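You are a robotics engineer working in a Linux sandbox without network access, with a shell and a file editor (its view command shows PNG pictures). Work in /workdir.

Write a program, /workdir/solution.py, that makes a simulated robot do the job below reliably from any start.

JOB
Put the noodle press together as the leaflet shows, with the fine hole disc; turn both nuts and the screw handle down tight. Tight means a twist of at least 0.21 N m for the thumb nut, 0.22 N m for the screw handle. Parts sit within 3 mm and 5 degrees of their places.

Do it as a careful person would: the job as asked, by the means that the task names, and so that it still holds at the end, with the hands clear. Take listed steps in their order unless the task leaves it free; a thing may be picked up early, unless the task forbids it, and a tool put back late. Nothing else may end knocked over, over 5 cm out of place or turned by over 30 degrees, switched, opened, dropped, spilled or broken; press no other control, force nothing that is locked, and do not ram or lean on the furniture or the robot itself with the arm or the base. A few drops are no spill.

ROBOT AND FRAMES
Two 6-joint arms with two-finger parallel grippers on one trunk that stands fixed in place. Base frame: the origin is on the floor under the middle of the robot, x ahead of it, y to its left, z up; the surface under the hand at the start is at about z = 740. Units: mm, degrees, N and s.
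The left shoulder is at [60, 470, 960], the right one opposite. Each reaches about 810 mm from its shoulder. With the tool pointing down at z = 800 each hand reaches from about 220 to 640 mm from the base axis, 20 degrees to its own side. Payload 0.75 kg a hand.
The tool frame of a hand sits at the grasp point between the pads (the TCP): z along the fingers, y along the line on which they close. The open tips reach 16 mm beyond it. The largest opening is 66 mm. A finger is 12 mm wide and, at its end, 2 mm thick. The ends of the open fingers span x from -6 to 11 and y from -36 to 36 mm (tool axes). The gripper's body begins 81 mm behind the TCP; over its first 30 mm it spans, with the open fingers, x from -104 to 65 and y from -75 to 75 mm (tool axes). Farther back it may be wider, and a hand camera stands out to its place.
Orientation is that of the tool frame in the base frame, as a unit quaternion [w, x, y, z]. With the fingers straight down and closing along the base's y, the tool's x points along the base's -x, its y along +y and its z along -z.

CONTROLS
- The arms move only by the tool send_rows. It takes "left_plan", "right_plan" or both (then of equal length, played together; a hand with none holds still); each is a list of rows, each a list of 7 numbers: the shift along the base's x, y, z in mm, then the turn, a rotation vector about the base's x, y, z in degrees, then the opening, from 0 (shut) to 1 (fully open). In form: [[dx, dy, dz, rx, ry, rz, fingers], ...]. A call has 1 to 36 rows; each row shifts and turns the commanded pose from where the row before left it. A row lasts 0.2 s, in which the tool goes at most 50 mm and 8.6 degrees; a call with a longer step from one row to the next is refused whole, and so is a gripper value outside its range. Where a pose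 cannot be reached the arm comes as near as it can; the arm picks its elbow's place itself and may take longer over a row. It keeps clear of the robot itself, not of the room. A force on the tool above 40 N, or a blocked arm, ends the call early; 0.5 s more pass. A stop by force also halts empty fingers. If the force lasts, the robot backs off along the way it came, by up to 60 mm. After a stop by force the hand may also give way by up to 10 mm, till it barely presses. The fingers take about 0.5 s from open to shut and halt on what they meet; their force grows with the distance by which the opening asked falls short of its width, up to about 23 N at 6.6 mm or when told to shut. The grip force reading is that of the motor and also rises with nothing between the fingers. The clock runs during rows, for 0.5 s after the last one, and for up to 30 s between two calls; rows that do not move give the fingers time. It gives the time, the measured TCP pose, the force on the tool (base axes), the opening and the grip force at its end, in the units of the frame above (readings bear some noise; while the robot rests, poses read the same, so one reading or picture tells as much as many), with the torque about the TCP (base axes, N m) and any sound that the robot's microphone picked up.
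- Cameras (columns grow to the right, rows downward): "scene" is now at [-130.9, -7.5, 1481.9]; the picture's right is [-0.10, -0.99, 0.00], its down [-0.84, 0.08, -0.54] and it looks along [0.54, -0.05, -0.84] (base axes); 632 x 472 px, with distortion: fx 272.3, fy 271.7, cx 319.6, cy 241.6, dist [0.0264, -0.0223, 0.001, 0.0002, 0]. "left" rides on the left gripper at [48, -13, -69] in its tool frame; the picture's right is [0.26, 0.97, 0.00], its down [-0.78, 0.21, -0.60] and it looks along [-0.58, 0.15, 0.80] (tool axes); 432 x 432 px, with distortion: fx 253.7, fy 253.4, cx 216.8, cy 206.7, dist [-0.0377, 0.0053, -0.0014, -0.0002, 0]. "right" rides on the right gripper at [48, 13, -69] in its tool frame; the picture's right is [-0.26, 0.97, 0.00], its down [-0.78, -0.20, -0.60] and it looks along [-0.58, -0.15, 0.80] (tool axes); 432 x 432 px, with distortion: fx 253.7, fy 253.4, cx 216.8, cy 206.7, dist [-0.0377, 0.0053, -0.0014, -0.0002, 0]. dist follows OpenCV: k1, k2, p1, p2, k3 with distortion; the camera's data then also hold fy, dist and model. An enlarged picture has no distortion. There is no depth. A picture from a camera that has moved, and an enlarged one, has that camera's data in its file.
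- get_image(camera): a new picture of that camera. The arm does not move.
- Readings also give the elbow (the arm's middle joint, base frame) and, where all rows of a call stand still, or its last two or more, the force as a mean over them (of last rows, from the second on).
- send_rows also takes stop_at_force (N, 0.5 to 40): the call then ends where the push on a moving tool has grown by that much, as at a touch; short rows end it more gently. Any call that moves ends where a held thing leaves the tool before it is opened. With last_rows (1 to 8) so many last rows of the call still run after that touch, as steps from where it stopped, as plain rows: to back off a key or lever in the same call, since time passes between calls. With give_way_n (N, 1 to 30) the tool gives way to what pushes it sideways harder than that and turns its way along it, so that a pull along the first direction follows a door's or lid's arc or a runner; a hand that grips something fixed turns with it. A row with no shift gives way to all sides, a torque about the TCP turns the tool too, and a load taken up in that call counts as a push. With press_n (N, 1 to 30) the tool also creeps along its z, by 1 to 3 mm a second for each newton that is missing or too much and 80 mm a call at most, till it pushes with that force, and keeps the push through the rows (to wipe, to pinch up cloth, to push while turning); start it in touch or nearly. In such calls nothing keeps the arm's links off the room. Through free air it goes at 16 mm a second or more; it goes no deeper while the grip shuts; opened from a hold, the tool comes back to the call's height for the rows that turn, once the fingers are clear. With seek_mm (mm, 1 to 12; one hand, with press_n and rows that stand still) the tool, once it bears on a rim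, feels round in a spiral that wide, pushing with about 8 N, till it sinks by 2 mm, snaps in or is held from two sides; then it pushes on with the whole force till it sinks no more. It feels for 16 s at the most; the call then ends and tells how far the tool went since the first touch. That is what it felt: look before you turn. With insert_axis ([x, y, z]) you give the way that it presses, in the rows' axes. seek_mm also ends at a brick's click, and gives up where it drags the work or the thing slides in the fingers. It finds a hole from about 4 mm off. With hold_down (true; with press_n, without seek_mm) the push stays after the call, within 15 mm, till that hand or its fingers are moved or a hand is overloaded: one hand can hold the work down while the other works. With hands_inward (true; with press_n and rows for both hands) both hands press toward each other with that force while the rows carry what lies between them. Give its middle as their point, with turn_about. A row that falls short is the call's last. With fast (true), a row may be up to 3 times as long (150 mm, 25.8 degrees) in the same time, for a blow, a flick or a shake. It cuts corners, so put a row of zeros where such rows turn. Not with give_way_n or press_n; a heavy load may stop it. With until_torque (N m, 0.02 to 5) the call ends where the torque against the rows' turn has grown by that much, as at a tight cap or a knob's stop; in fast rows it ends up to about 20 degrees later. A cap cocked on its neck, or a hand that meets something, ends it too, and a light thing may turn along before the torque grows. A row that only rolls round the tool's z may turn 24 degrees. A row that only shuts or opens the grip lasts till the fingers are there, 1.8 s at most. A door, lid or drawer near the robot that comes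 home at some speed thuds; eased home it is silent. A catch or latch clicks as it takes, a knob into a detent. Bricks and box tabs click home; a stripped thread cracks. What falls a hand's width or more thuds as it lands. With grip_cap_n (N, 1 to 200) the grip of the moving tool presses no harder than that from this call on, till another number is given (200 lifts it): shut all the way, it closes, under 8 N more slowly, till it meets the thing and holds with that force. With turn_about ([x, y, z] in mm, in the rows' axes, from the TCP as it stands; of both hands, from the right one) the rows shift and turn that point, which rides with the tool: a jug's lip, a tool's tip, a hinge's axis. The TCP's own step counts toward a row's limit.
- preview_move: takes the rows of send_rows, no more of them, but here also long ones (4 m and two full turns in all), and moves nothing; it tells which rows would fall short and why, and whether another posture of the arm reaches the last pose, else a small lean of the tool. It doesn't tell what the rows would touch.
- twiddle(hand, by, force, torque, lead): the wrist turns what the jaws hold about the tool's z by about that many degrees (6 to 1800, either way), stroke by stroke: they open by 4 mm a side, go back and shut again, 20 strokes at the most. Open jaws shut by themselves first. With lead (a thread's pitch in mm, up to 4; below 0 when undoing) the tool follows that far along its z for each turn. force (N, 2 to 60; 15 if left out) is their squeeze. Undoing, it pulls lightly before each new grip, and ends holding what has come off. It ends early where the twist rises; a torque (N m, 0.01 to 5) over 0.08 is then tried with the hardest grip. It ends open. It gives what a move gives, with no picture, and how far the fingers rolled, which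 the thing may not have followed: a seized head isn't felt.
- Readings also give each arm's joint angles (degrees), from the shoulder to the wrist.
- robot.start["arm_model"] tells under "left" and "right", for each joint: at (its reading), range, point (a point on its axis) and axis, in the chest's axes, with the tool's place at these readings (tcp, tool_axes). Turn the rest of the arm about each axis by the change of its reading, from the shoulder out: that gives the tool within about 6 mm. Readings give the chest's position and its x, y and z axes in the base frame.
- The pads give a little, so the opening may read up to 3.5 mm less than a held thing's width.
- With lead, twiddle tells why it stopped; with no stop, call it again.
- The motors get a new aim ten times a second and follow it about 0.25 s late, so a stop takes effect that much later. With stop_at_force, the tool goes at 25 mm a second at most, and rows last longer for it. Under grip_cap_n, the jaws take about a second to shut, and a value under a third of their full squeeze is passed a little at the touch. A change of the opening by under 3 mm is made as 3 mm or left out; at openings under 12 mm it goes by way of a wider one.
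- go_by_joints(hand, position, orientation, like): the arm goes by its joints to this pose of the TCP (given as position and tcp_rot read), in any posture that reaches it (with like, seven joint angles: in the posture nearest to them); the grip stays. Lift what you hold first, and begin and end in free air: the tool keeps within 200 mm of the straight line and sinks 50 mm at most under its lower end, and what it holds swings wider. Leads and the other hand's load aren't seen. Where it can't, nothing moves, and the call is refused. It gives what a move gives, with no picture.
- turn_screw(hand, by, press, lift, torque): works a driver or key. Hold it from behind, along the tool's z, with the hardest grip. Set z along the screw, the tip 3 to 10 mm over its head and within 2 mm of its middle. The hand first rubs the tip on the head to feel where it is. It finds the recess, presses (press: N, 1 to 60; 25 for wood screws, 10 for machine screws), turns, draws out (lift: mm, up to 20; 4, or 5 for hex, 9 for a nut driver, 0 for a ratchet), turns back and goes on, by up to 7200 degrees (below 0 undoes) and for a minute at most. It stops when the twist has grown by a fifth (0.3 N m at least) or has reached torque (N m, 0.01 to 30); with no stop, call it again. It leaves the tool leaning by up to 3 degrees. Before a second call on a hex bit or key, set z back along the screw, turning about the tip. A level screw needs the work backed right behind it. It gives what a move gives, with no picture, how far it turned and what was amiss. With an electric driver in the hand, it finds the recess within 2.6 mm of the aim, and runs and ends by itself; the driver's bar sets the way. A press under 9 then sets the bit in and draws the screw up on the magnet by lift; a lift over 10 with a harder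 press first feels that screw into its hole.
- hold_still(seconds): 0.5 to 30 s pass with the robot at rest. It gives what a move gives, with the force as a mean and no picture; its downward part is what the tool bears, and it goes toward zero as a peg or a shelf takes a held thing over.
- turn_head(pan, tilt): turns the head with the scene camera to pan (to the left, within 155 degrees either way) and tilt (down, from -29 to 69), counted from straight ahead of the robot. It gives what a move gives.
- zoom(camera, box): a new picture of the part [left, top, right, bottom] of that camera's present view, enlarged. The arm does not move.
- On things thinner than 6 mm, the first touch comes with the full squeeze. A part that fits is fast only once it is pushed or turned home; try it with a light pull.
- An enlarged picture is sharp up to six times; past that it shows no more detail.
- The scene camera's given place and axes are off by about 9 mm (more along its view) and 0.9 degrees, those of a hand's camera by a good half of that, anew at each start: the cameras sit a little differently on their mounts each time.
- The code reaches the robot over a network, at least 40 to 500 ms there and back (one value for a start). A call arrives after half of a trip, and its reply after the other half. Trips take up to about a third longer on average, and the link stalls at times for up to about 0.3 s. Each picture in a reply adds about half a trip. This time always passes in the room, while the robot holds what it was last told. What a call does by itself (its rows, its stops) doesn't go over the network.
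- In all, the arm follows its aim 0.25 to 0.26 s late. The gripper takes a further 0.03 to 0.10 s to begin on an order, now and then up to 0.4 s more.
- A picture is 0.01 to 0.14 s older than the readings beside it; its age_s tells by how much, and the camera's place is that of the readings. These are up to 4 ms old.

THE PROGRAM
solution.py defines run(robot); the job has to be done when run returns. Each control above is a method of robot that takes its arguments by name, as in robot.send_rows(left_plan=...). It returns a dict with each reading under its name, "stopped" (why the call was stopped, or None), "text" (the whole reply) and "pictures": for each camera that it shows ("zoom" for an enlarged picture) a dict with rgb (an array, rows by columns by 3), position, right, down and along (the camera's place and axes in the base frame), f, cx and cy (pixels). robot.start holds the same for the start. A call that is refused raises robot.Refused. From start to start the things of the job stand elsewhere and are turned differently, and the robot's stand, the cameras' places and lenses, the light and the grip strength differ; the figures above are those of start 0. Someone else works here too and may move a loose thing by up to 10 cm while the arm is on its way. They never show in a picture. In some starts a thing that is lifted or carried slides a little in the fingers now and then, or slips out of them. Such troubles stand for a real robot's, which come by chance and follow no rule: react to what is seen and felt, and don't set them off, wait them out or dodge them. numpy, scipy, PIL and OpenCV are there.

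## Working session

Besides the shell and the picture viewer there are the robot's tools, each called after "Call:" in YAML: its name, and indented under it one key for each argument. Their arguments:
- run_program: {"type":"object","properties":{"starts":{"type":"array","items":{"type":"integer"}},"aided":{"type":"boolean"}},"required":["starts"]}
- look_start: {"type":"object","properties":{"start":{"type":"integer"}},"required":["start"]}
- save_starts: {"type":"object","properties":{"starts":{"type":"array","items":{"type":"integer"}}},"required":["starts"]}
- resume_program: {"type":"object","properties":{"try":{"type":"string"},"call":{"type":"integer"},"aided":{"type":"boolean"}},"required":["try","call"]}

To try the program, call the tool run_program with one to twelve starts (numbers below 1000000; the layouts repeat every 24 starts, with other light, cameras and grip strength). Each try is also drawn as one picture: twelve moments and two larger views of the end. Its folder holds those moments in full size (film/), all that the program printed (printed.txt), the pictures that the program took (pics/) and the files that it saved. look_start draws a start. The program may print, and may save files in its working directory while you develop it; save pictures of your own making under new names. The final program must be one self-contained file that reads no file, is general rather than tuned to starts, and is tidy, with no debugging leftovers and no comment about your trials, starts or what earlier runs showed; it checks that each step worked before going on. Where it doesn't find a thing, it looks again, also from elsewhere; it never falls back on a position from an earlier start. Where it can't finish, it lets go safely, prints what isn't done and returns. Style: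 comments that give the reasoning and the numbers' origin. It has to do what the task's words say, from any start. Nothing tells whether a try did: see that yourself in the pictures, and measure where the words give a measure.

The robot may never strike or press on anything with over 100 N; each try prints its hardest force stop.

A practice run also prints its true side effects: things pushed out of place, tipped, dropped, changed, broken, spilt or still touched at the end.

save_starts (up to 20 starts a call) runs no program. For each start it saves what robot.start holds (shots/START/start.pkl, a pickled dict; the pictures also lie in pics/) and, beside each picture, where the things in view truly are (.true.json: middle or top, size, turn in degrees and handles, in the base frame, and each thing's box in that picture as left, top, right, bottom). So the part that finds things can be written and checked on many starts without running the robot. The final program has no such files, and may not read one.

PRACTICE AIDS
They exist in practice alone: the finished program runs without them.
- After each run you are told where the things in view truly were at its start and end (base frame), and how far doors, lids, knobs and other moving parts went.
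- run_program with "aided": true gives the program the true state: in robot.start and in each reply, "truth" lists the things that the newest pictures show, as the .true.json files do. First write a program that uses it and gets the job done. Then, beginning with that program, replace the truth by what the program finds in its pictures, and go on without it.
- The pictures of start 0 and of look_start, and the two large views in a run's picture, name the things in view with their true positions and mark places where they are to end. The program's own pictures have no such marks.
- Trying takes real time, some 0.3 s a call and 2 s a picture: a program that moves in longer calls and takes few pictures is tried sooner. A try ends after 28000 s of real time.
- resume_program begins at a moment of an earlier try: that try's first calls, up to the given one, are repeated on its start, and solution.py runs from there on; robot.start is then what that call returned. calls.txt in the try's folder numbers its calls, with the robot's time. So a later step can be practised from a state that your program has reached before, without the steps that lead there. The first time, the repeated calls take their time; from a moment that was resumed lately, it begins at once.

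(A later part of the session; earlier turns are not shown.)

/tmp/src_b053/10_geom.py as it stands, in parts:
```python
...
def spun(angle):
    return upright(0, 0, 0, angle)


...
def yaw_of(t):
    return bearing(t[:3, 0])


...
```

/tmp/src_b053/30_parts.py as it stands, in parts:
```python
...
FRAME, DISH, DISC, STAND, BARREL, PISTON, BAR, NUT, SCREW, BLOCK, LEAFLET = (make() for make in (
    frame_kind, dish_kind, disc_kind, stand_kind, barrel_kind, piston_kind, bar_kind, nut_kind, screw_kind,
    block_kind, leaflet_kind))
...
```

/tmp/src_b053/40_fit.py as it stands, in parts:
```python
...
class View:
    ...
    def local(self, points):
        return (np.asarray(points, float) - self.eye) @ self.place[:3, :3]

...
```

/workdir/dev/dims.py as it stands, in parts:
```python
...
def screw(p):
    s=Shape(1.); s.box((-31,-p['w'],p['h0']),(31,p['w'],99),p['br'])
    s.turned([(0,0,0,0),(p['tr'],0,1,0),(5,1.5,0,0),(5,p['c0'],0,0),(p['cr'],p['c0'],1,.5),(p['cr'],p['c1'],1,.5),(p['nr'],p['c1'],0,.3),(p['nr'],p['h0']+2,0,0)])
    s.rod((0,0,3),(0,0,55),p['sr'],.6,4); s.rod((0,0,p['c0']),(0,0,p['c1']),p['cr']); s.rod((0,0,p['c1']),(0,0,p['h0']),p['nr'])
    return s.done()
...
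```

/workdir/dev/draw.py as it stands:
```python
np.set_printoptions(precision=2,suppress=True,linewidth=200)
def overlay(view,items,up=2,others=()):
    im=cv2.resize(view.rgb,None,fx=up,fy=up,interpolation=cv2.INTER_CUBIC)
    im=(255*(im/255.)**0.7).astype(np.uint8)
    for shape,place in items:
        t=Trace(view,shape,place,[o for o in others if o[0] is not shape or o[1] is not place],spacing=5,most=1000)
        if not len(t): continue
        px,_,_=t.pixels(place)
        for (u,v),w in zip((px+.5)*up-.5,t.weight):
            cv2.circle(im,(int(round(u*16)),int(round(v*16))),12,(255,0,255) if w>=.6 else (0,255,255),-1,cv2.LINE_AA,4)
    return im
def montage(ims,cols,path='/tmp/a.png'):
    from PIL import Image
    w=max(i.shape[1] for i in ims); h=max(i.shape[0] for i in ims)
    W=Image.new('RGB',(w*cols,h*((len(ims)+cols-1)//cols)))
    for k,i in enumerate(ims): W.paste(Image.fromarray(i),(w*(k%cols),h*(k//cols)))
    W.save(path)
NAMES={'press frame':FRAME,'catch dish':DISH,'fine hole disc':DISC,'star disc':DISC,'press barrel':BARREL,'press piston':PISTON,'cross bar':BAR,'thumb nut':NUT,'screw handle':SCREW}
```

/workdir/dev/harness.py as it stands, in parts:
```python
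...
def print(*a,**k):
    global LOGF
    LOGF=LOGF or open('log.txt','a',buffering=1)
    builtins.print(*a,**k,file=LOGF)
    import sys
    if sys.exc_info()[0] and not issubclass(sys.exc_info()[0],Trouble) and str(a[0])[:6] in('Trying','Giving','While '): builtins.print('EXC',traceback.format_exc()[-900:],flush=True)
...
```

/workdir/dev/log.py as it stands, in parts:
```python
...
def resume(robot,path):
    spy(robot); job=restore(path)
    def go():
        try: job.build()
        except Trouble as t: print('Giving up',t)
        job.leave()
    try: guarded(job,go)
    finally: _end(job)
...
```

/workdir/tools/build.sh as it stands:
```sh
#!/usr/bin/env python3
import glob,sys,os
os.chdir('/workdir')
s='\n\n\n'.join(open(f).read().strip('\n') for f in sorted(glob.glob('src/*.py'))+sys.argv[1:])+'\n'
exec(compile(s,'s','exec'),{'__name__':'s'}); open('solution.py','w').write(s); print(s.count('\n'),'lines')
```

```bash
cd /workdir; cat dev/pist.py; cat dev/harness.py; cat dev/log.py; cat src/80_rig.py
```

```text
exec(open('/workdir/dev/tools.py').read())
import json
np.set_printoptions(precision=1,suppress=True,linewidth=200)
class Cam: arm=None
def view(run,n):
    f='/workdir/runs/%s/pics/%03d_zoom'%(run,n); j=json.load(open(f+'.json')); j['rgb']=cv2.imread(f+'.png')[...,::-1]
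    c=Cam(); c.place=camera_pose(j); return View(j,c)
D=lambda *s:np.diag(np.square(s))
def frame_in(v,guesses):
    fits=[locate(v,FRAME.shape,g,D(15,15,10,3,3,8),[(BARREL.shape,g@pose((0,0,78)))]) for g in guesses]
    return max(fits,key=lambda f:f.merit)
if __name__=='__main__':
  tiles=[]
  for run,pairs,c in (('051_start18',[(441,442),(460,461),(463,464),(466,467),(489,490),(492,493),(518,519),(544,545)],(365,-165)),('051_start19',[(427,428),(446,447),(449,450),(452,453)],(365,-150))):
    g=[FRAME.lying(c[0]+dx,c[1]+dy,yaw) for dx in(-25,25) for dy in(-25,25) for yaw in range(0,180,20)]
    best=None
    for a,b in pairs:
        v=view(run,a); F=frame_in(v,g if best is None or best.score<.6 else [best.place]); best=F
        w=view(run,b); fb=[(FRAME.shape,F.place)]
        B=locate(w,BARREL.shape,F.place@pose((0,0,78)),D(1,1,1,1,1,.1),fb+[(PISTON.shape,F.place@pose((0,0,78)))])
        s=''
        for d in ((2,2,3,4,4,1),(1,1,3,.5,.5,1)):
            P=locate(w,PISTON.shape,B.place,D(*d),fb+[(BARREL.shape,B.place)]); off=inv(B.place)@P.place
            s+=' | sc %.2f n %d base %s top %s tilt %.1f'%(P.score,P.count,off[:3,3],apply(off,(0,0,75))[:2],tilt_of(off))
        print(run,b,'F %.2f'%F.score,F.place[:2,3],'B %.2f'%B.score,s,flush=True)
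        im=np.ascontiguousarray(w.rgb[...,::-1]); t=Trace(w,PISTON.shape,B.place,fb+[(BARREL.shape,B.place)])
        for p in t.pixels(B.place)[0]: cv2.circle(im,(int(p[0]),int(p[1])),1,(0,255,0),-1)
        cv2.putText(im,str(b),(3,20),0,.7,(0,0,255),2); tiles.append(cv2.resize(im,(345,345)))
  cv2.imwrite('/tmp/a.png',np.vstack([np.hstack(tiles[i:i+4]) for i in (0,4,8)]))
# ======== DEV HARNESS ========
import pickle,time,os,traceback,json,resource,builtins
exec(open('/workdir/dev/draw.py').read())
LOGF=None
def print(*a,**k):
    global LOGF
    LOGF=LOGF or open('log.txt','a',buffering=1)
    builtins.print(*a,**k,file=LOGF)
    import sys
    if sys.exc_info()[0] and not issubclass(sys.exc_info()[0],Trouble) and str(a[0])[:6] in('Trying','Giving','While '): builtins.print('EXC',traceback.format_exc()[-900:],flush=True)
def say(*a): builtins.print(*a,flush=True); print(*a)
class Spy:
    def __init__(s,robot): s._r=robot; s.start=robot.start; s.n=0; s.truth={}; s.t=0; s._note(robot.start); s.f=open('readings.txt','a',buffering=1)
    def _note(s,r):
        s.t=r.get('time',s.t)
        if r.get('truth'): s.now=r['truth']; s.truth.update({t['name']+(str(i) if 'nut' in t['name'] else ''):t for i,t in enumerate(r['truth'])})
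    def __getattr__(s,name):
        f=getattr(s._r,name)
        if name=='Refused': return f
        def g(**kw):
            s.n+=1; r=f(**kw); s._note(r)
            if name!='zoom':
                h='left' if 'left_plan' in kw else 'right'
                s.f.write(json.dumps([s.n,s.t,h,len(kw.get(h+'_plan',[])),*[r.get(h+'_'+k) for k in('position','joint angles','ft_force','torque','opening','finger_force')],r.get('stopped')])+'\n')
            if r.get('stopped'): print('  !! stop at call',s.n,name,r['stopped'])
            if 'heard' in r.get('text','').lower(): print('  !! sound at',s.n,[l for l in r['text'].split('\n') if 'heard' in l.lower()])
            return r
        return g
SPY=None; LOGV=[]
_fitted=Rig.fitted
def fitted(self,*a,**k):
    f=_fitted(self,*a,**k); LOGV[:]=[f]; return f
Rig.fitted=fitted
_observe=Rig.observe
def observe(self,view,node,*a,**k):
    before=node.place; cam=view.camera
    ok=_observe(self,view,node,*a,**k); f=LOGV[-1]
    name=getattr(node,'name','fingers'); d=gap(before,f.place)
    tr=''
    if "now" in SPY.__dict__ and node not in self.arms:
        T=[t for t in SPY.now if NAMES.get(t['name']) is node.kind]
        if T:
            t=min(T,key=lambda t:norm(node.middle-t['centre'])); tr=' err %s tilt %.1f/%s'%(np.round(node.middle-t['centre'],1),tilt_of(node.place),t.get('tilt'))
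    print('    [%d] %s sees %-7s %s sc %.2f n %d sur %.1f d %s%s'%(SPY.n,cam.name,name,'ok' if ok else 'NO',f.score,f.count,f.surprise,np.round(d,1),tr))
    os.makedirs('ov',exist_ok=True); big=view.width>700
    if not big or not os.path.exists('ov/%04d.pkl'%SPY.n) or not ok:
        pickle.dump(dict(jpg=cv2.imencode('.jpg',view.rgb,[cv2.IMWRITE_JPEG_QUALITY,95])[1],f=view.f,cx=view.cx,cy=view.cy,place=view.place,cam=cam.name,
            things=[(t.kind.name,t.place) for t in self.things],jaws=[(a.opening,a.place) for a in self.arms],name=name,fit=f.place,ok=ok,prior=before,
            spread=self.belief.expect(node,cam)[1],truth=SPY.__dict__.get('now')),open('ov/%04d.pkl'%SPY.n,'wb'))
    return ok
Rig.observe=observe
_settle=Arm.settle
def settle(self,tool,*a,**k):
    n=SPY.n; _settle(self,tool,*a,**k); print('    settle %s in %d: %s'%(self.hand,SPY.n-n,gap(self.place,tool)))
Arm.settle=settle
def _globals():
    return {k:v for k,v in globals().items() if isinstance(v,(Kind,type)) and getattr(v,'__module__',None)==Kind.__module__}
def checkpoint(job,label=''):
    G=_globals(); ids={id(v):k for k,v in G.items()}; ids.update({id(v.shape):k+'.shape' for k,v in G.items() if isinstance(v,Kind)})
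    class P(pickle.Pickler):
        def persistent_id(s,o): return 'robot' if o is job.rig.robot else ids.get(id(o))
    job.rig.last={k:v for k,v in job.rig.last.items() if k!='pictures'}
    with open('ck_%d.pkl'%SPY.n,'wb') as f: P(f).dump(job)
    print('== checkpoint',SPY.n,label,'t=%.0f cpu=%.0f'%(SPY.t,time.process_time()))
def restore(path):
    class U(pickle.Unpickler):
        def persistent_load(s,k): return SPY if k=='robot' else eval(k)
    job=U(open(path,'rb')).load(); SPY.n=int(path.split('_')[-1][:-4])
    r0=[a.read for a in job.rig.arms]
    job.rig.call('hold_still',seconds=0.5)
    print('restored; arms off by',[gap(r,a.read) for r,a in zip(r0,job.rig.arms)])
    return job
def spy(robot):
    global SPY
    SPY=Spy(robot); return SPY
def truth(*names):
    for t in SPY.__dict__.get('now',[]):
        if any(n in t['name'].split() for n in names) and t['centre'][2]>758 or t['centre'][2]<700: print('    TRUTH',*[v for k,v in t.items() if k not in('box','size')])
def guarded(job,f):
    try: f()
    except Exception:
        checkpoint(job,'CRASH'); raise
np.set_printoptions(precision=1,suppress=True,linewidth=200)
# ======== DEV LOGGING ========
def _wrap(name,before=None,after=None,owner=None):
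    G=globals(); f=getattr(owner,name) if owner else G[name]
    def g(*a,**k):
        if before: before(*a,**k)
        r=f(*a,**k)
        if after: after(r,*a,**k)
        return r
    setattr(owner,name,g) if owner else G.__setitem__(name,g)
def T(): return '[%d t=%.0f]'%(SPY.n,SPY.t)
def tr(thing): truth(thing.kind.name,'frame')
EV=[]
def ev(s): EV.append(s)
_wrap('pick',lambda rig,a,t,g:print(T(),'PICK',t.name,a.hand,'from',t.place[:3,3],'tilt %.0f'%tilt_of(t.place@g.hold@pose(turn=(180,0,0))),'w',g.width,'back',g.backward),
      lambda r,rig,a,t,g:print(T(),'  picked',a.reading('opening'),a.reading('finger_force'),'in hand',gap(inv(g.hold),t.local)))
_wrap('lay_down',lambda rig,a,s:(print(T(),'LAY',a.load.name,s.place[:3,3]),ev('lay '+a.load.name)))
_wrap('set_down',lambda rig,a:(print(T(),'SETDOWN',a.load.name),ev('SETDOWN '+a.load.name)))
_wrap('bring',lambda rig,a,s:print(T(),'BRING',a.load.name))
_wrap('drag',lambda rig,f,h:(print(T(),'HAUL',h.arm.hand,h.post,len(h.path),gap(h.path[0],h.path[-1]),[t.name for t in h.in_way]),ev('haul %s %d'%(h.arm.hand,10*len(h.path)))),lambda r,rig,f,h:(print(T(),'  hauled',gap(h.path[-1],f.place)),truth('frame','dish')))
_wrap('pull',lambda rig,f,h,s:print(T(),' PULL',len(s),gap(s[0],s[-1]),'cost %.1f'%pinch(rig,h,f,s)[0]),lambda r,rig,f,h,s:(print(T(),'  pulled',gap(s[-1],f.place)),ev('pull')))
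_wrap('line_up',None,lambda r,rig,arm,seat,w:print(T(),'  lined',gap(seat.way(inv(arm.load.local))[-2],arm.place)))
_wrap('push',None,lambda r,arm,*a,**k:print('    push short',r,arm.reading('ft_force')),Arm)
_wrap('let_go',lambda arm,parent,*a:print(T(),'  let go',arm.load.name,parent and (inv(parent.place)@arm.load.place)[:3,3],'tilt %.1f'%tilt_of(arm.load.place),'tool',parent and (inv(parent.place)@arm.place)[:3,3]))
def _insp(r,rig,arm,thing,*a,**k):
    print(T(),'  inspected',thing.name,thing.local[:3,3],'tilt %.1f'%tilt_of(thing.local),'world',gap(thing.root.place,thing.place)[:2]); tr(thing)
    ev('%s@%.1f'%(thing.name,norm(thing.local[:2,3])))
_wrap('inspect',None,_insp)
_wrap('insert',None,lambda r,rig,arm,seat,w:print(T(),'  inserted'))
_wrap('take_again',None,lambda r,rig,arm,thing,seat:print(T(),'  stroke',thing.name,np.array(misfit(thing,seat)),'off',gap(arm.place,over_thread(arm,thing)),'open',arm.reading('opening'),arm.reading('finger_force')))
_tighten=tighten
def tighten(arm,idle):
    ser=[]; f=arm.follow
    def note():
        y=''
        if 'now' in SPY.__dict__ and os.environ.get('YAW','1'):
            SPY.zoom(camera=arm.hand,box=[100,150,330,380]); c=[t for t in SPY.now if t['name'] in('thumb nut','screw handle')]
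            if c: y='/%.0f'%min(c,key=lambda t:norm((arm.place[:3,3]-t['centre'])[:2]))['yaw']
        ser.append('%.0f:%.2f%s'%(arm.q[5],arm.twist,y))
    def follow(*a,**k):
        r=f(*a,**k); note(); return r
    note(); arm.follow=follow
    try: r=_tighten(arm,idle)
    finally: del arm.follow
    note()
    print(T(),'  TWIST %.2f idle %.2f'%(r,idle),arm.reading('opening'),arm.reading('finger_force'),' '.join(ser)); ev('%.2f'%r)
    return r
_wrap('fold',None,lambda r,rig,arm,f:print(T(),'  folded %.1f'%norm(swing(-arm.load.local[:3,2],UP)),apply(arm.load.local,HANDLE)))
_wrap('advance',lambda job,thing,*a:checkpoint(job,thing.name),lambda r,job,thing,s,w:(print(T(),'ADVANCED',thing.name,r,np.array(misfit(thing,s))),r and ev('['+thing.name+']')),Job)
_wrap('rehearse',None,lambda r,job,h=None:print('  rehearsed',h and (h.arm.hand,len(h.path)),r[0],'%.1f'%r[1]),Job)
_wrap('wake',None,lambda r,job:print(T(),'WOKE near',job.rig.near,'missing',[t.name for t in job.loose+[job.leaflet] if t not in job.rig.things]),Job)
_wrap('forget',lambda rig,t:print(T(),'  FORGET',t.name,t.place[:3,3]),None,Rig)
_wrap('back_out',lambda rig,a:(print(T(),'  BACK OUT'),ev('backout')),None,Rig)
_wrap('sweep',lambda job,t,*a:(print(T(),'  SWEEP',t.name),ev('sweep')),None,Job)
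_wrap('put_aside',lambda job,a:print(T(),'  PUT ASIDE'),None,Job)
def _cap(job,*a,**k):
    if SPY.t>float(os.environ.get('CAP',2900)): raise SystemError('TIME CAP')
_wrap('survey',_cap,None,Job)
_ti=Trouble.__init__
def _trouble(self,*a):
    _ti(self,*a); print(T(),'TROUBLE',*a); ev('!%d %s'%(SPY.n,*a))
Trouble.__init__=_trouble
_hc=hole_count
def hole_count(*a):
    n=_hc(*a); print('    holes',n); return n
_init=Job.__init__
def _remember(job,robot):
    global JOB
    JOB=job; _init(job,robot)
Job.__init__=_remember
def _end(job):
    say('; '.join(EV)[-1500:])
    say(T(),'END cpu %.0f rss %d'%(time.process_time(),resource.getrusage(resource.RUSAGE_SELF).ru_maxrss/1024),'pending',[s[0].name for s in job.pending()])
_run=run
def run(robot):
    try: _run(spy(robot))
    except SystemError: ev('TIME CAP')
    except Exception:
        print(traceback.format_exc()); checkpoint(JOB,'CRASH'); raise
    finally: _end(JOB)
def resume(robot,path):
    spy(robot); job=restore(path)
    def go():
        try: job.build()
        except Trouble as t: print('Giving up',t)
        job.leave()
    try: guarded(job,go)
    finally: _end(job)
_wrap('turn_over',lambda rig,t:(print(T(),'TURN OVER',t.name),ev('turnover '+t.name)),lambda r,rig,t:print(T(),'  turned over',t.local[:3,3],tilt_of(t.local)))
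_wrap('grasp',None,lambda r,rig,a,t,g:print(T(),'  grasped',a.hand,a.reading('opening'),a.reading('finger_force')))


# ---------------------------------------------------------------- the robot and what it knows of the table

class Rig:
    def __init__(self, robot):
        self.robot, self.last = robot, robot.start
        self.belief, self.things = Belief(), []
        self.ghosts = []  # kinds and last poses of things that went missing since the table was last looked over
        self.near = ZONE[0, 0]  # how near to the robot the table is known to reach
        self.arms = [Arm(self, "left"), Arm(self, "right")]
        self.head = Camera(self, "scene", None, [9.0] * 3 + [0.9] * 3)

    def ask(self, name, **arguments):
        try:
            return getattr(self.robot, name)(**arguments)
        except self.robot.Refused as refusal:
            raise Trouble(f"the robot refused {name}: {refusal}") from refusal

    def call(self, name, **arguments):
        self.last = self.ask(name, **arguments)
        for arm in self.arms:
            arm.update()
        return self.last

    def other(self, arm):
        return self.arms[arm is self.arms[0]]

    # ---- looking

    def blockers(self, view, *but):
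        out = [(thing.shape, thing.place) for thing in self.things if thing not in but]
        for arm in self.arms:
            if arm not in but:
                out.append((jaws(arm.opening), arm.place))
            if arm is not view.camera.arm:
                out.append((Balls(arm.balls()[1]), np.eye(4)))
        return out

    def shown(self, view, thing):
        """How many samples of a thing that picture would show, were it where it is thought to be."""
        return len(Trace(view, thing.shape, thing.place, self.blockers(view, thing)))

    def fitted(self, view, node, start):
        view.place = view.camera.place
        shape = jaws(node.opening) if node in self.arms else node.shape
        spread, blockers = self.belief.expect(node, view.camera)[1], self.blockers(view, node)
        if start is not None:
            return refine(view, shape, start, node.place, spread, blockers, 5)
        fit = locate(view, shape, node.place, spread, blockers)
        if fit.score < 0.7:
            # The belief may be surer than it should be: a far better fit at three times the doubt overrules it.
            free = locate(view, shape, node.place, 9 * spread, blockers)
            if free.merit > max(fit.merit + 0.1, 0.5):
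                return free
        return fit

    def observe(self, view, node, least=0.45, start=None):
        """Fits a thing, or an arm's own fingers, to a picture and learns from the fit if it is a good one.
        Given a start, the fit is sought only there."""
        fit = self.fitted(view, node, start)
        good = fit.score > least and fit.count >= 12 and fit.surprise < 45
        if good:
            self.belief.take(node, view.camera, fit)
            view.place = view.camera.place
        # From above, the cross bar hides all of the frame but its base, which is too far down to tell where
        # the studs are. So the bar is fitted as well, and has the last word.
        for bar in self.things if start is None and (good or fit.count < 12) else ():
            if bar.kind is BAR and bar.parent is node:
                self.observe(view, bar, least=0.55)
        return good

    def picture(self, camera, *things, points=None):
        """A picture of these things (or of those points), wide enough for the doubt about where they are."""
        doubt = max(np.sqrt(np.trace(self.belief.between(thing, camera)[1][:3, :3])) for thing in things)
        return camera.shoot(np.vstack([thing.outline for thing in things]) if points is None else points, 5 + 2 * doubt)

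    def look(self, camera, *things, points=None):
        """Gives those of the things that one new picture shows."""
        view = self.picture(camera, *things, points=points)
        return [thing for thing in things if self.observe(view, thing)]

    def confirm(self, camera, thing):
        """Makes sure that a loose thing is still about where it was. One that has gone is forgotten."""
        was = thing.outline
        thing.loosen(flat(0.7, 0.5))
        view = self.picture(camera, thing)
        if self.observe(view, thing):
            return
        # Where the hand or its load hides most of it, the scene camera is asked.
        shown = self.shown(view, thing)
        if shown < 120 and self.look(self.head, thing) or shown < 25:
            return
        # It may have been nudged, or else it may lean on something.
        for doubt in (flat(10, 8), [0, 0, 6, 7, 7, 0]):
            thing.loosen(doubt)
            if self.observe(self.picture(camera, thing), thing, least=0.5):
                if cdist(thing.outline, was).min(1).max() < 8:
                    return
                break
        else:
            thing.refuted.append(thing.middle)
            self.forget(thing)
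        raise Trouble(f"the {thing.name} is not where it was")

    def forget(self, thing):
        """Has a thing searched for anew, along with what it bears."""
        gone = [other for other in self.things if other in thing.stack]
        self.things = [other for other in self.things if other not in gone]
        self.ghosts += [(other.kind, other.place) for other in gone if other.parent not in self.arms]
        thing.put(None, thing.place, np.zeros(6))
        thing.raised, thing.moved = 0.0, True
        for arm in self.arms:
            arm.load = None if arm.load is thing else arm.load

    def ground(self, points, stands=False):
        """How high over the table a thing would lie at each of these points; on a stand only if it is a disc."""
        out = np.zeros(len(points))
        for thing in self.things:
            x, y, _ = abs(apply(inv(thing.place), points)).T
            if thing.kind is FRAME:
                out[(x < 95) & (y < 65)] = BASE_TOP
            elif thing.kind is STAND and stands:
                out[np.hypot(x, y) < 15] = STAND_TOP
        return out

    def candidates(self, view, masks, thing, lies, zone):
        """The merit and the pose of each place at which a picture may show the thing, in one of these lies."""
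        def ground(points):
            return np.maximum(thing.raised, self.ground(points, kind is DISC) * (kind is not FRAME))

        # What a thing bears has moved with it.
        kind, borne = thing.kind, thing.stack[1:]
        blockers = self.blockers(view, thing, *borne)
        doubt = np.diag(np.square([5, 5, 0.012 * (view.eye[2] - TABLE), 1, 1, 4]))
        taken = Obstacles([(other.kind, other.place) for other in self.things
                           if other.root is not thing and other.kind is not LEAFLET])
        places = scan(view, masks, kind, lies, ground, blockers, zone)
        if thing.moved and kind is not FRAME:
            aslant = (leaning(kind, place, view.eye, taken) for place in places)
            places += [place for place in aslant if place is not None]
        for place in places:
            carried = [(other.shape, place @ inv(thing.place) @ other.place) for other in borne]
            fit = locate(view, kind.shape, place, doubt, blockers + carried)
            shown = fit.count / max(len(Trace(view, kind.shape, fit.place, spacing=4.0, whole=True)), 1)
            merit = fit.merit * min(1, 0.35 + shown, 0.4 + colour_share(view, masks, kind, fit.place)[0])
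            # The fit may float a little along the line of sight; the thing itself lies on the ground.
            lying = nudged(place, gap(place, fit.place) * (0, 0, 0, 0, 0, 1))
            start = apply(lying, kind.shape.middle)
            middle = sighted(view.eye, apply(fit.place, kind.shape.middle), start[2])
            lying = shifted(lying, middle - start)
            # Its middle is in no other thing, though its rim may seem to be, if it leans on one.
            free = taken.room(moved_balls(lying, np.r_[kind.balls, [[*kind.shape.middle, 8]]]), table=False) > -8
            if free and view.camera.arm:
                yield merit, lying
            elif free and all(norm(middle - point) > 12 for point in thing.refuted):
                # From afar, chance fits reach 0.5; and what has gone astray is seldom far from where it was.
                yield merit - thing.moved * np.interp(norm(middle - thing.middle), (150, 400), (0, 0.15)), lying

    def discover(self, view, things, zone=ZONE):
        """Searches a picture for things whose places are unknown or in doubt, and takes in those that it finds."""
        masks = colours(view) if things else None
        for thing in things:
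            kind, known = thing.kind, thing in self.things
            found = list(self.candidates(view, masks, thing, kind.lies, zone))
            if thing.moved and kind.fallen:
                found += self.candidates(view, masks, thing, kind.fallen, zone)
            merit, best = max(found, key=rating, default=(0, None))
            # True fits score 0.5 to 0.95. It takes more to move a known thing than to find a missing one, and
            # least to find the frame, which looks like nothing else.
            enough = 0.35 if kind is FRAME else 0.55 if known else 0.45
            if merit < enough or known and norm(apply(best, kind.shape.middle) - thing.middle) < 8:
                continue
            # Of the turns that look alike, the one nearest to its last keeps what it bears on the right side.
            turn = yaw_of(thing.place) - yaw_of(best)
            thing.put(None, best @ spun(turn - wrap(turn, kind.period or 360)), flat(25, 8))
            if norm(swing(best[2, :3], kind.rest[2, :3])) > 3:
                thing.loosen([0, 0, 3, 5, 5, 0])  # what has fallen or leans may rest at another slant
            self.things += [other for other in thing.stack if other not in self.things]
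            self.observe(view, thing, start=thing.place)

    # ---- keeping clear

    def layout(self, but=()):
        return [(thing.kind, thing.place) for thing in self.things if thing not in but] + self.ghosts

    def obstacles(self, arm):
        return Obstacles(self.layout(but=[arm.load]), np.vstack(self.other(arm).balls()))

    def swept(self, arm, q):
        """Balls for the arm at these joint angles, with what it carries."""
        balls = list(arm.balls(q))
        if arm.load:
            balls.append(moved_balls(arm.at(q) @ arm.load.local, arm.load.kind.balls))
        return np.vstack(balls)

    def free_way(self, arm, q):
        """A path by the joints, as low as 20 mm of room on the way allows (less where it starts and ends)."""
        def ladder(q):
            """Ever higher poses over this one: straight up while that is in reach, then by the shoulder."""
            rungs = [q]
            for _ in range(6):
                top = rungs[-1]
                higher = arm.solve(shifted(arm.at(top), 55 * UP), top)
                if higher is None:
                    by = np.clip(top[1] + 35, 0, 9)
                    higher = top + (0, -by, 0, 0, np.clip(HIGH[4] - 3 - top[4], 0, by), 0)
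                rungs.append(higher)
            return rungs

        def clear(q, margin):
            tip = arm.at(q)[:3, 3]
            need = min(margin, *(room - 1.5 + margin * norm(tip - place) / 130 for room, place in ends))
            return obstacles.room(self.swept(arm, q)) > need

        obstacles = self.obstacles(arm)
        ends = [(obstacles.room(self.swept(arm, end)), arm.at(end)[:3, 3]) for end in (arm.goal, q)]
        up, down = ladder(arm.goal), ladder(q)
        # While something is missing it may be anywhere, so the hand first rises over the tallest of the things.
        lowest = sum(arm.at(rung)[2, 3] < TABLE + 300 for rung in up[:-1]) if self.ghosts else 0
        for margin in (20, 10, 4):
            for first, last in sorted(itertools.product(range(lowest, 7), range(7)), key=sum):
                stops = up[:first + 1] + down[last::-1]
                if all(clear(point, margin) for point in arm.eased(stops, 14)):
                    return arm.eased(stops, margin + 8 if arm.load else margin + 18)
        return None

    def back_out(self, arm):
        """Takes a hand that cannot rise to where it can: straight back or sideways, whichever has the most room."""
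        def room(way):
            shifts = [way * k / 8 for k in range(1, 9)] + [way + 30 * UP, way + 60 * UP]
            joints = [arm.solve(shifted(tool, by), arm.goal) for by in shifts]
            return sum(-99 if q is None else -np.exp(-obstacles.room(self.swept(arm, q)) / 4) for q in joints)

        tool, obstacles = arm.at(arm.goal), self.obstacles(arm)
        ways = [length * way for length in (45, 90) for way in (-tool[:3, 2], UP, *unit(ring_of(1, 0.1, 12)))]
        arm.glide(shifted(tool, max(ways, key=room)), 6)

    def travel(self, arm, q):
        path = self.free_way(arm, q)
        if path is None:
            self.back_out(arm)
            path = self.free_way(arm, q)
        if path is None:
            raise Trouble(f"there is no free way for the {arm.hand} hand")
        arm.follow(path)

    def park(self, arm):
        if abs(arm.goal - PARK).max() > 8:
            self.travel(arm, PARK)

    # ---- choosing poses

    def vantage(self, arm, points, distance, rolls=range(-150, 151, 30), but=None):
        """Joint angles at which the hand's camera has the best sight of the points, past the open fingers.
        Where tall things leave no room at that distance, it looks from farther off or more from the side."""
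        obstacles, best, point = self.obstacles(arm), (np.inf, None), points.mean(0)
        blockers = [(thing.shape, thing.place) for thing in self.things if thing is not but]
        for times, aside, tilt, roll in itertools.product((1, 1.3, 1.65), (0, -35, 35), (0, 15, 30, 45), rolls):
            cost = 4 * (times - 1) + abs(aside) / 50 + tilt / 30
            if cost < best[0] and (tilt or not aside):
                turn = rot((0, 0, bearing(point - arm.link.shoulder) + aside)) @ rot((0, 180 - tilt, 0)) @ rot((0, 0, roll))
                tool = pose(point - turn @ apply(arm.camera.local, unit((0, -0.22, 1)) * distance * times), turn)
                cost += arm.strain([tool], obstacles, least=25)
                if cost < best[0]:
                    cost += 5 * hidden(points, (tool @ arm.camera.local)[:3, 3], blockers).mean()
                    best = min(best, (cost, arm.solve(tool)), key=rating)
        return best[1]
```

```bash
cd /workdir; cat src/40_fit.py; cat src/55_belief.py; ls runs | tail -30; ls dev
```

```text
# ---------------------------------------------------------------- fitting shapes to pictures

def camera_pose(picture):
    axes = np.array([picture["right"], picture["down"], picture["along"]], float).T
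    return pose(picture["position"], Rotation.from_matrix(axes).as_matrix())


class View:
    """One picture and the camera that took it."""

    def __init__(self, picture, camera):
        self.rgb = np.ascontiguousarray(picture["rgb"])
        self.f, self.cx, self.cy = picture["f"], picture["cx"], picture["cy"]
        self.camera, self.place = camera, camera.place
        self.height, self.width = self.rgb.shape[:2]
        # The root lifts the contrast in the dark green parts to that of the bright ones.
        self.tone = cv2.GaussianBlur(np.sqrt(self.rgb.astype(np.float32) + 6), (0, 0), 0.7)
        self._maps = {}

    @property
    def eye(self):
        return self.place[:3, 3]

    def local(self, points):
        return (np.asarray(points, float) - self.eye) @ self.place[:3, :3]

    def project(self, points):
        local = self.local(points)
        return local[..., :2] / np.maximum(local[..., 2:], 1.0) * self.f + (self.cx, self.cy)

    def rates(self, points, about):
        """How the points' pixels change with a shift, and with a turn about the given point (n x 2 x 6)."""
        local = self.local(points)
        flat = np.concatenate([np.tile(np.eye(2), (len(local), 1, 1)), -(local[:, :2] / local[:, 2:])[..., None]], 2)
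        shift = flat @ self.place[:3, :3].T * (self.f / local[:, 2])[:, None, None]
        return np.concatenate([shift, np.radians(np.cross((points - about)[:, None], shift))], 2)

    def scale(self, point):
        """Pixels to a millimetre at that point."""
        return self.f / max(self.local(point)[2], 1.0)

    def inside(self, pixel, margin=3):
        return ((pixel > margin) & (pixel < (self.width - 1 - margin, self.height - 1 - margin))).all(-1)

    def sample(self, pixel, image=None):
        pixel = np.asarray(pixel, np.float32)
        flat = pixel.reshape(len(pixel), -1, 2)
        out = cv2.remap(self.tone if image is None else image, flat, None, cv2.INTER_LINEAR,
                        borderMode=cv2.BORDER_REPLICATE)
        return out.reshape(*pixel.shape[:-1], -1)

    def edge_maps(self, shrink):
        """Edge strength (0 to 255) for eight directions, in a picture shrunk by that factor."""
        if shrink not in self._maps:
            xx = xy = yy = 0
            for channel in range(3):
                small = cv2.resize(self.tone[..., channel], None, fx=1 / shrink, fy=1 / shrink,
                                   interpolation=cv2.INTER_AREA)
                gx, gy = (cv2.Sobel(small, cv2.CV_32F, *d, ksize=3, scale=1 / 8) for d in ((1, 0), (0, 1)))
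                xx, xy, yy = xx + gx * gx, xy + gx * gy, yy + gy * gy
            strength, angle = np.sqrt(xx + yy), np.arctan2(2 * xy, xx - yy)
            del small, gx, gy, xx, xy, yy
            # What stands out from its surroundings counts: soft shadows and busy print do not.
            strength /= strength + 0.12 + cv2.GaussianBlur(strength, (0, 0), 3)
            maps = self._maps[shrink] = np.empty((8, *angle.shape), np.uint8)
            for k in range(8):
                sharp = strength * np.clip(np.cos(angle - np.float32(k * np.pi / 4)), 0, 1) ** 2
                maps[k] = cv2.GaussianBlur(cv2.dilate(sharp, np.ones((3, 3))) + sharp, (0, 0), 0.6) * 127.5
        return self._maps[shrink]

    def edge_window(self, shrink, low, high):
        """The part of the edge maps between these corners, scaled to 1, with faint edges beyond the picture."""
        maps = self.edge_maps(shrink)
        (left, top), (right, bottom) = np.clip([low, high], 0, maps.shape[:0:-1])
        border = (0, 0), (top - low[1], high[1] - bottom), (left - low[0], high[0] - right)
        return np.pad(maps[:, top:bottom, left:right] / np.float32(255), border, constant_values=0.12)


def hidden(points, eye, blockers):
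    """Which points lie behind any of the blockers, each a shape and its pose."""
    out = np.zeros(len(points), bool)
    rays = unit(points - eye)
    for shape, place in blockers:
        centre = apply(place, shape.middle) - eye
        near = ~out & (np.linalg.norm(np.cross(rays, centre), axis=1) < shape.size / 2 + 30)
        if near.any():
            back = inv(place)
            out[near] = shape.hides(apply(back, points[near]), apply(back, eye))
    return out


class Trace:
    """The samples of a shape that one view shows at a pose."""

    def __init__(self, view, shape, place, blockers=(), spacing=4.0, most=500, whole=False):
        self.view, self.shape = view, shape
        eye = apply(inv(place), view.eye)
        points, weight, out = shape.edges(eye)
        world = apply(place, points)
        which = np.flatnonzero((weight > 0) & (view.local(world)[:, 2] > 20)
                               & (whole | view.inside(view.project(world))))
        stride = max(1.0, spacing / (shape.step * view.scale(apply(place, shape.middle))), len(which) / most / 1.5)
        which = which[np.arange(0, len(which) - 0.5, stride).astype(int)]
        lifted = points[which] + 0.35 * out[which]
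        seen = ~shape.hides(lifted, eye)
        seen[seen] = ~hidden(apply(place, lifted[seen]), view.eye, blockers)
        self.which, self.weight = which[seen], weight[which[seen]]
        self.points = points[self.which]

    def __len__(self):
        return len(self.which)

    def pixels(self, place):
        """Pixel, unit normal and pixels a millimetre along the edge, for each sample."""
        pixel = self.view.project(apply(place, self.points))
        along = self.view.project(apply(place, self.points + 0.1 * self.shape.tangent[self.which])) - pixel
        return pixel, unit(along)[:, ::-1] * (1, -1), np.linalg.norm(along, axis=1) * 10

    def directions(self, place):
        """Which of the eight edge maps each sample belongs to."""
        normal = self.pixels(place)[1]
        return np.round(np.arctan2(normal[:, 1], normal[:, 0]) * 8 / np.pi).astype(int) % 8

    def search(self, place, reach):
        """Keeps, for each sample, the four strongest edges within reach pixels across it."""
        self.start, self.normal, density = self.pixels(place)
        across = np.arange(-reach - 2, reach + 2.1, 0.5)
        length = np.maximum(3.0, self.shape.smear[self.which] * density)
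        along = self.normal[:, ::-1] * (1, -1) * length[:, None]
        spots = (self.start[:, None, None] + across[None, :, None, None] * self.normal[:, None, None]
                 + np.linspace(-0.4, 0.4, 5)[None, None, :, None] * along[:, None, None])
        profile = self.view.sample(spots).mean(2)
        slope = np.linalg.norm(profile[:, 3:] - profile[:, :-3], axis=2) / 1.5
        left, mid, right = slope[:, :-2], slope[:, 1:-1], slope[:, 2:]
        peak = np.where((mid > left) & (mid >= right), mid, 0)
        best = np.argsort(-peak, axis=1)[:, :4]
        left, mid, right, peak = (np.take_along_axis(v, best, 1) for v in (left, mid, right, peak))
        self.offset = across[best + 1] + 0.75 + 0.25 * (left - right) / np.minimum(left - 2 * mid + right, -1e-6)
        # A slope of 0.15 a pixel is about twice the grain; the floor under a peak takes soft shading out.
        peak = np.maximum(peak - np.quantile(slope, 0.3, axis=1)[:, None], 0)
        self.strength = peak ** 2 / (peak ** 2 + 0.15 ** 2) * (0.35 + 0.65 * peak / (peak.max(1, keepdims=True) + 1e-6))

    def misfit(self, place, spread):
        """Distance to the likeliest edge, its weight, and how the distance changes with the pose."""
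        world = apply(place, self.points)
        moved = ((self.view.project(world) - self.start) * self.normal).sum(1)
        distance = self.offset - moved[:, None]
        likely = self.strength / (1 + (distance / spread) ** 2) ** 2
        best = likely.argmax(1)[:, None]
        distance, likely = (np.take_along_axis(v, best, 1)[:, 0] for v in (distance, likely))
        return distance, likely, (self.normal[:, None] @ self.view.rates(world, place[:3, 3]))[:, 0]


class Fit:
    """A fitted pose and its covariance. score is the share of the expected edges that were found, count
    their number, and surprise the squared distance from where it was expected, in standard deviations."""

    def __init__(self, place, spread, score=0.0, count=0, surprise=0.0):
        self.place, self.spread, self.score, self.count, self.surprise = place, spread, score, count, surprise

    @property
    def merit(self):
        return self.score * self.count / (self.count + 8) - 0.003 * self.surprise


def refine(view, shape, place, prior, spread, blockers, reach):
    """Moves a shape from place till its edges lie on the picture's, held to prior by the covariance spread."""
    stiffness = np.linalg.inv(spread)
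    for reach in [r for r in (14, 9, 5, 3) if r <= reach] + [2, 2]:
        trace = Trace(view, shape, place, blockers)
        if len(trace) < 6:
            return Fit(prior, spread)
        trace.search(place, reach)
        for width in np.geomspace(0.8 * reach, max(0.8, reach / 3), 4):
            distance, likely, rates = trace.misfit(place, width)
            # Neighbouring samples share their errors, so each counts as good to two pixels only.
            weight = trace.weight * likely / max(2.0, width) ** 2
            info = stiffness + rates.T @ (rates * weight[:, None])
            place = nudged(place, np.linalg.solve(info, stiffness @ gap(place, prior) + rates.T @ (weight * distance)))
    away = gap(prior, place)
    score = np.average(np.minimum(1, 2 * likely), weights=trace.weight)
    return Fit(place, np.linalg.inv(info), score, len(trace), away @ stiffness @ away)


def slide(view, shape, place, blockers, reach):
    """Slides the shape's edges over the picture by up to reach pixels; gives the best scores and shifts."""
    shrink = int(np.clip(round(shape.size * view.scale(apply(place, shape.middle)) / 130), 1, 3))
    trace = Trace(view, shape, place, blockers, spacing=3 * shrink, most=160)
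    if len(trace) < 6:
        return []
    span = int(min(reach, view.width / 2) / shrink) + 1
    spots = ((trace.pixels(place)[0] + 0.5) / shrink).astype(int)
    maps = view.edge_window(shrink, spots.min(0) - span, spots.max(0) + span + 1)
    total = np.zeros((2 * span + 1,) * 2, np.float32)
    for (u, v), direction, weight in zip(spots - spots.min(0), trace.directions(place), trace.weight / trace.weight.sum()):
        total += weight * maps[direction, v:v + 2 * span + 1, u:u + 2 * span + 1]
    peaks = sorted(np.argwhere(total == cv2.dilate(total, np.ones((5, 5)))), key=lambda p: -total[p[0], p[1]])
    return [(total[v, u], (np.array([u, v]) - span) * shrink) for v, u in peaks[:4]]


def locate(view, shape, prior, spread, blockers):
    """The best fit of a shape that is expected at prior, with that covariance."""
    trace = Trace(view, shape, prior, blockers)
    if len(trace) < 6:
        return Fit(prior, spread)
    rates = view.rates(apply(prior, trace.points), prior[:3, 3])
    mean, root = rates.mean(0), np.linalg.cholesky(spread)
    scatter = mean @ spread @ mean.T + np.eye(2)
    gain = spread @ mean.T @ np.linalg.inv(scatter)
    # Sliding covers the shift in the picture; the greatest change of the outline beyond that needs its own starts.
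    _, bends, ways = np.linalg.svd((rates - mean).reshape(-1, 6) @ root / np.sqrt(len(rates)), full_matrices=False)
    starts = []
    for times in (0, -1.6, 1.6) if bends[0] > 3 else (0,):
        place = nudged(prior, times * root @ ways[0])
        for score, shift in slide(view, shape, place, blockers, 4 * np.sqrt(np.trace(scatter)) + 2):
            unlikely = shift @ np.linalg.solve(scatter, shift) + times ** 2
            starts.append((score - 0.002 * unlikely, nudged(place, gain @ shift)))
    starts.sort(key=lambda start: -start[0])
    fits = [refine(view, shape, place, prior, spread, blockers, 5 + 2 * bends[0])
            for place in [prior] + [place for _, place in starts[:3]]]
    return max(fits, key=lambda fit: fit.merit)


# ---------------------------------------------------------------- what is believed, and how surely

class Belief:
    """One Kalman filter over the poses of all things, the cameras' mounts and the arms' errors.

    The readings are some degrees off, so only pictures tie a hand to a part. Every fit of a shape in a picture
    measures the pose between a camera and a thing, and corrects all that has a share in that pose.
    """

    def __init__(self):
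        self.nodes, self.spread = [], np.zeros((0, 0))

    def add(self, node, size):
        self.nodes.append(node)
        self.spread = np.pad(self.spread, (0, size))
        return slice(len(self.spread) - size, len(self.spread))

    def rates(self, node, point):
        """How a node's pose, taken about that point, changes with the whole state."""
        out = np.zeros((6, len(self.spread)))
        while node is not None:
            out[:, node.slots] = lever(point - node.place[:3, 3]) @ node.rates()
            node = node.parent
        return out

    def between(self, node, other):
        """The same for the pose of one node as seen from another, and the covariance of that pose."""
        point = node.place[:3, 3]
        rates = self.rates(node, point) - self.rates(other, point)
        return rates, rates @ self.spread @ rates.T

    def expect(self, node, camera):
        """As between, plus what a fit errs by of itself: 0.1 % of the distance, and 0.3 % along the sight line."""
        rates, spread = self.between(node, camera)
        sight = node.place[:3, 3] - camera.place[:3, 3]
        spread += np.diag(np.square([0.001 * norm(sight)] * 3 + [0.05] * 3))
        spread[:3, :3] += np.outer(sight, sight) * 0.003 ** 2
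        return rates, spread

    def take(self, node, camera, fit):
        rates, spread = self.expect(node, camera)
        gain = self.spread @ rates.T @ np.linalg.inv(spread)
        change = gain @ gap(node.place, fit.place)
        self.spread -= gain @ (spread - fit.spread) @ gain.T
        self.spread = (self.spread + self.spread.T) / 2
        for each in self.nodes:
            each.correct(change[each.slots])


class Node:
    """A pose that is being estimated, relative to its parent (None for the room)."""

    def __init__(self, belief, parent, place, sigma):
        self.belief, self.slots = belief, belief.add(self, len(sigma))
        self.put(parent, place, sigma)

    @property
    def place(self):
        return self.local if self.parent is None else self.parent.place @ self.local

    def rates(self):
        return np.eye(6) if self.parent is None else both_turned(self.parent.place)

    def correct(self, by):
        self.local = nudged(self.local, by)

    def put(self, parent, place, sigma, about=None):
        """Starts afresh at this pose in the room, from now on going with that parent."""
        self.parent, self.local = parent, place if parent is None else inv(parent.place) @ place
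        self.belief.spread[self.slots] = self.belief.spread[:, self.slots] = 0
        self.loosen(sigma, about)

    def loosen(self, sigma, about=None):
        """Allows for a move of that size, along and round the axes of about (by default upright, at the node)."""
        about = pose(self.place[:3, 3]) if about is None else about
        rates = self.rates().T @ lever(self.place[:3, 3] - about[:3, 3]) @ both_turned(about)
        self.belief.spread[self.slots, self.slots] += rates @ np.diag(np.square(sigma)) @ rates.T


def flat(shift, turn=0.0):
    """The spread of something that stands on a level top."""
    return [shift, shift, 0.1, 0.1, 0.1, turn]


class Thing(Node):
    """raised is the height of what it was laid out on; refuted lists places where a near look did not find it."""

    def __init__(self, belief, kind, name=None, raised=0.0):
        self.kind, self.shape, self.name = kind, kind.shape, name or kind.name
        self.raised, self.refuted, self.moved = raised, [], False
        super().__init__(belief, None, pose(), np.zeros(6))

    @property
    def root(self):
        """The lowest thing of the stack that this one belongs to."""
        return self.parent.root if isinstance(self.parent, Thing) else self

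    @property
    def stack(self):
        """Itself and all that it bears."""
        return [self] + [thing for node in self.belief.nodes if isinstance(node, Thing) and node.parent is self
                         for thing in node.stack]

    @property
    def upside_down(self):
        """Whether it lies on its top, or is held from below."""
        return self.local[2, 2] * (1 if isinstance(self.parent, Arm) else -1) > 0.4

    @property
    def toppled(self):
        """Whether it has fallen on its side."""
        return bool(self.kind.fallen) and self.parent is None and abs(self.local[2, 2]) < 0.4

    @property
    def outline(self):
        return apply(self.place, self.kind.balls[:, :3])

    @property
    def middle(self):
        return apply(self.place, self.shape.middle)


class Camera(Node):
    def __init__(self, rig, name, arm, sigma):
        self.rig, self.name, self.arm = rig, name, arm
        picture = rig.last["pictures"][name]
        self.told, self.count = camera_pose(picture), 1
        if arm:
            self.told = inv(arm.read) @ self.told
        super().__init__(rig.belief, arm, arm.place @ self.told if arm else self.told, sigma)
        self.whole = View(picture, self)
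        self.size = np.array([self.whole.width, self.whole.height], float)

    def sees(self, points, tool=None):
        """The points' pixels, and which of them are in the picture (with the tool there, if given)."""
        self.whole.place = self.place if tool is None else tool @ self.local
        pixel = self.whole.project(points)
        return pixel, self.whole.inside(pixel, 6) & (self.whole.local(points)[:, 2] > 30)

    def enlarge(self, low, high):
        picture = self.rig.ask("zoom", camera=self.name, box=[float(v) for v in (*low, *high)])["pictures"]["zoom"]
        if self.arm:
            # The arm creeps, and the picture tells the reading of its own moment, more finely than a call does.
            # The mount that ties the two is the mean over all pictures.
            self.count += 1
            self.told = nudged(self.told, gap(self.told, inv(self.arm.called) @ camera_pose(picture)) / self.count)
            self.arm.note(camera_pose(picture) @ inv(self.told))
        return picture

    def shoot(self, points=None, margin=0.0):
        """A picture, enlarged (which also undistorts it) to show the points with so many mm round them."""
        middle = half = self.size / 2
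        if points is not None:
            pixel, shown = self.sees(points)
            if shown.any():
                scale = self.whole.scale(points[shown].mean(0))
                border = margin * scale + 5
                low, high = (pixel.min(0) - border).clip(0, self.size), (pixel.max(0) + border).clip(0, self.size)
                # It is sharp up to six times; and the shapes are not true enough for over 4.5 pixels a millimetre.
                half = half * min(max(((high - low) / self.size).max(), 1 / 6, scale / 4.5), 1)
                middle = ((low + high) / 2).clip(half, self.size - half)
        return View(self.enlarge(middle - half, middle + half), self)

    def panorama(self, points, times=4.5):
        """One large picture of the points, blended from overlapping enlargements."""
        pixel = self.sees(points)[0]
        low, high = pixel.min(0).clip(0, self.size), pixel.max(0).clip(0, self.size)
        tile = self.size / times
        f, centre = self.whole.f * times, ((self.whole.cx, self.whole.cy) - low) * times
        size = tuple(int(v) for v in (high - low) * times)
        ramps = [np.minimum(np.arange(n), np.arange(n)[::-1]).clip(0, 40) for n in self.size[::-1]]
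        feather = np.outer(*ramps).astype(np.float32)[..., None]
        total = np.zeros((*size[::-1], 4), np.float32)
        for corner in itertools.product(*(np.linspace(a, b - t, int((b - a - t) / (0.85 * t)) + 2)
                                          for a, b, t in zip(low, high, tile))):
            picture = self.enlarge(corner, corner + tile)
            scale = f / picture["f"]
            move = np.c_[np.eye(2) * scale, centre - scale * np.array([picture["cx"], picture["cy"]])]
            left, top = move[:, 2].clip(0).astype(int)
            part = total[top:top + len(feather) + 20, left:left + len(feather[0]) + 20]
            move[:, 2] -= left, top
            part += cv2.warpAffine(np.dstack([picture["rgb"] * feather, feather]), move, part.shape[1::-1])
        total[..., :3] /= np.maximum(total[..., 3:], 1e-3)
        return View(dict(rgb=total[..., :3].astype(np.uint8), f=f, cx=centre[0], cy=centre[1]), self)


050_start171
050_start172
050_start174
050_start175
050_start178
050_start194
050_start197
050_start200
050_start203
051_start12
051_start13
051_start14
051_start15
051_start16
051_start17
051_start18
051_start19
051_start20
051_start21
052_start15
053_start22
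053_start23
053_start243
053_start249
053_start39
053_start41
053_start42
053_start43
053_start44
053_start45
arm1.py
barcal.py
base0.py
bundle.py
calB.py
calB2.py
ck.py
dims.py
dishcal.py
dishov.py
dishscene.py
dishseq.py
dishseq2.py
dishstat.py
dishviews.py
draw.py
expB.py
expC.py
expD.py
expE.py
expF.py
expG.py
expH.py
expI.py
expJ.py
expK.py
expL.py
expM.py
fails.py
fing.py
fing2.py
hand.py
harness.py
lagfit.py
lay.pkl
lay.py
lifts.py
lifts2.py
lifts3.py
log.py
meet.py
offl.py
old_40_fit.py
old_90_job.py
pist.py
pistscene.py
pistw.py
plantest.py
refind.py
scn.pkl
scn.py
scorestat.py
settle_test.py
sheet.py
show.py
shut.py
sub.py
tools.py
top.py
tq.py
wayup.py
wayup2.py
wayup3.py
```

```bash
cd /workdir; ls runs/050_start175/*.pkl; cat > dev/expN.py <<'E'
_ta=take_again; CNT=[0]
def take_again(rig,arm,thing,seat):
    CNT[0]+=1
    by={2:70,4:-45,6:90,8:25}.get(CNT[0])
    if thing.kind is SCREW and by:
        print('  ## PERTURB',by)
        thing.local=thing.local@spun(by)
    return _ta(rig,arm,thing,seat)
_fh=find_handle
def find_handle(rig,arm,screw):
    y=yaw_of(screw.local); r=_fh(rig,arm,screw); print('  ## find_handle',r,'yaw %.0f -> %.0f'%(y,yaw_of(screw.local)),'merit %.2f'%LOGV[-1].merit); return r
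def run(robot):
    resume(robot,'/workdir/runs/050_start175/ck_641.pkl')
E
tools/build.sh dev/harness.py dev/log.py dev/expN.py
```

```text
runs/050_start175/ck_109.pkl
runs/050_start175/ck_171.pkl
runs/050_start175/ck_224.pkl
runs/050_start175/ck_281.pkl
runs/050_start175/ck_333.pkl
runs/050_start175/ck_386.pkl
runs/050_start175/ck_503.pkl
runs/050_start175/ck_641.pkl
runs/050_start175/ck_67.pkl
runs/050_start175/ck_820.pkl
3209 lines
```

Call:
resume_program:
  try: "050_start175"
  call: 641

```text
start 175: the program ran to its end; ended at 1254 s after 213 calls; force stops 0; side effects: none; picture: runs/054_start175/film.png
truly, at the start (base frame, mm): press frame middle [366.0, -89.0, 850.0], turned -173.0 degrees; catch dish middle [463.0, 290.0, 748.0], turned 50.0 degrees; fine hole disc middle [300.0, 240.0, 753.0], turned -90.0 degrees; press barrel middle [402.0, 41.0, 770.0], turned 158.0 degrees; press piston middle [295.0, -452.0, 777.0], turned 172.0 degrees; cross bar middle [437.0, -454.0, 751.0], turned -44.0 degrees; thumb nut middle [566.0, -156.0, 748.0], turned 167.0 degrees; thumb nut middle [368.0, -301.0, 748.0], turned -25.0 degrees; screw handle middle [511.0, -292.0, 752.0], turned 34.0 degrees; star disc middle [300.0, 140.0, 753.0], turned -90.0 degrees; noodle press leaflet middle [723.0, -65.0, 873.0], turned -92.0 degrees
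truly, at the end (base frame, mm): press frame middle [366.0, -89.0, 850.0], turned -173.0 degrees; catch dish middle [365.0, -89.0, 762.0], turned 117.0 degrees; fine hole disc middle [366.0, -88.0, 816.0], turned 42.0 degrees; press barrel middle [366.0, -90.0, 848.0], turned 77.0 degrees; cross bar middle [366.0, -90.0, 941.0], turned 8.0 degrees; thumb nut middle [291.0, -99.0, 952.0], turned 163.0 degrees; thumb nut middle [440.0, -79.0, 952.0], turned -29.0 degrees; screw handle middle [366.0, -90.0, 945.0], turned -24.0 degrees
0.35; [screw]; dish@0.5; [dish]
[854 t=1254] END cpu 23 rss 267 pending []
```

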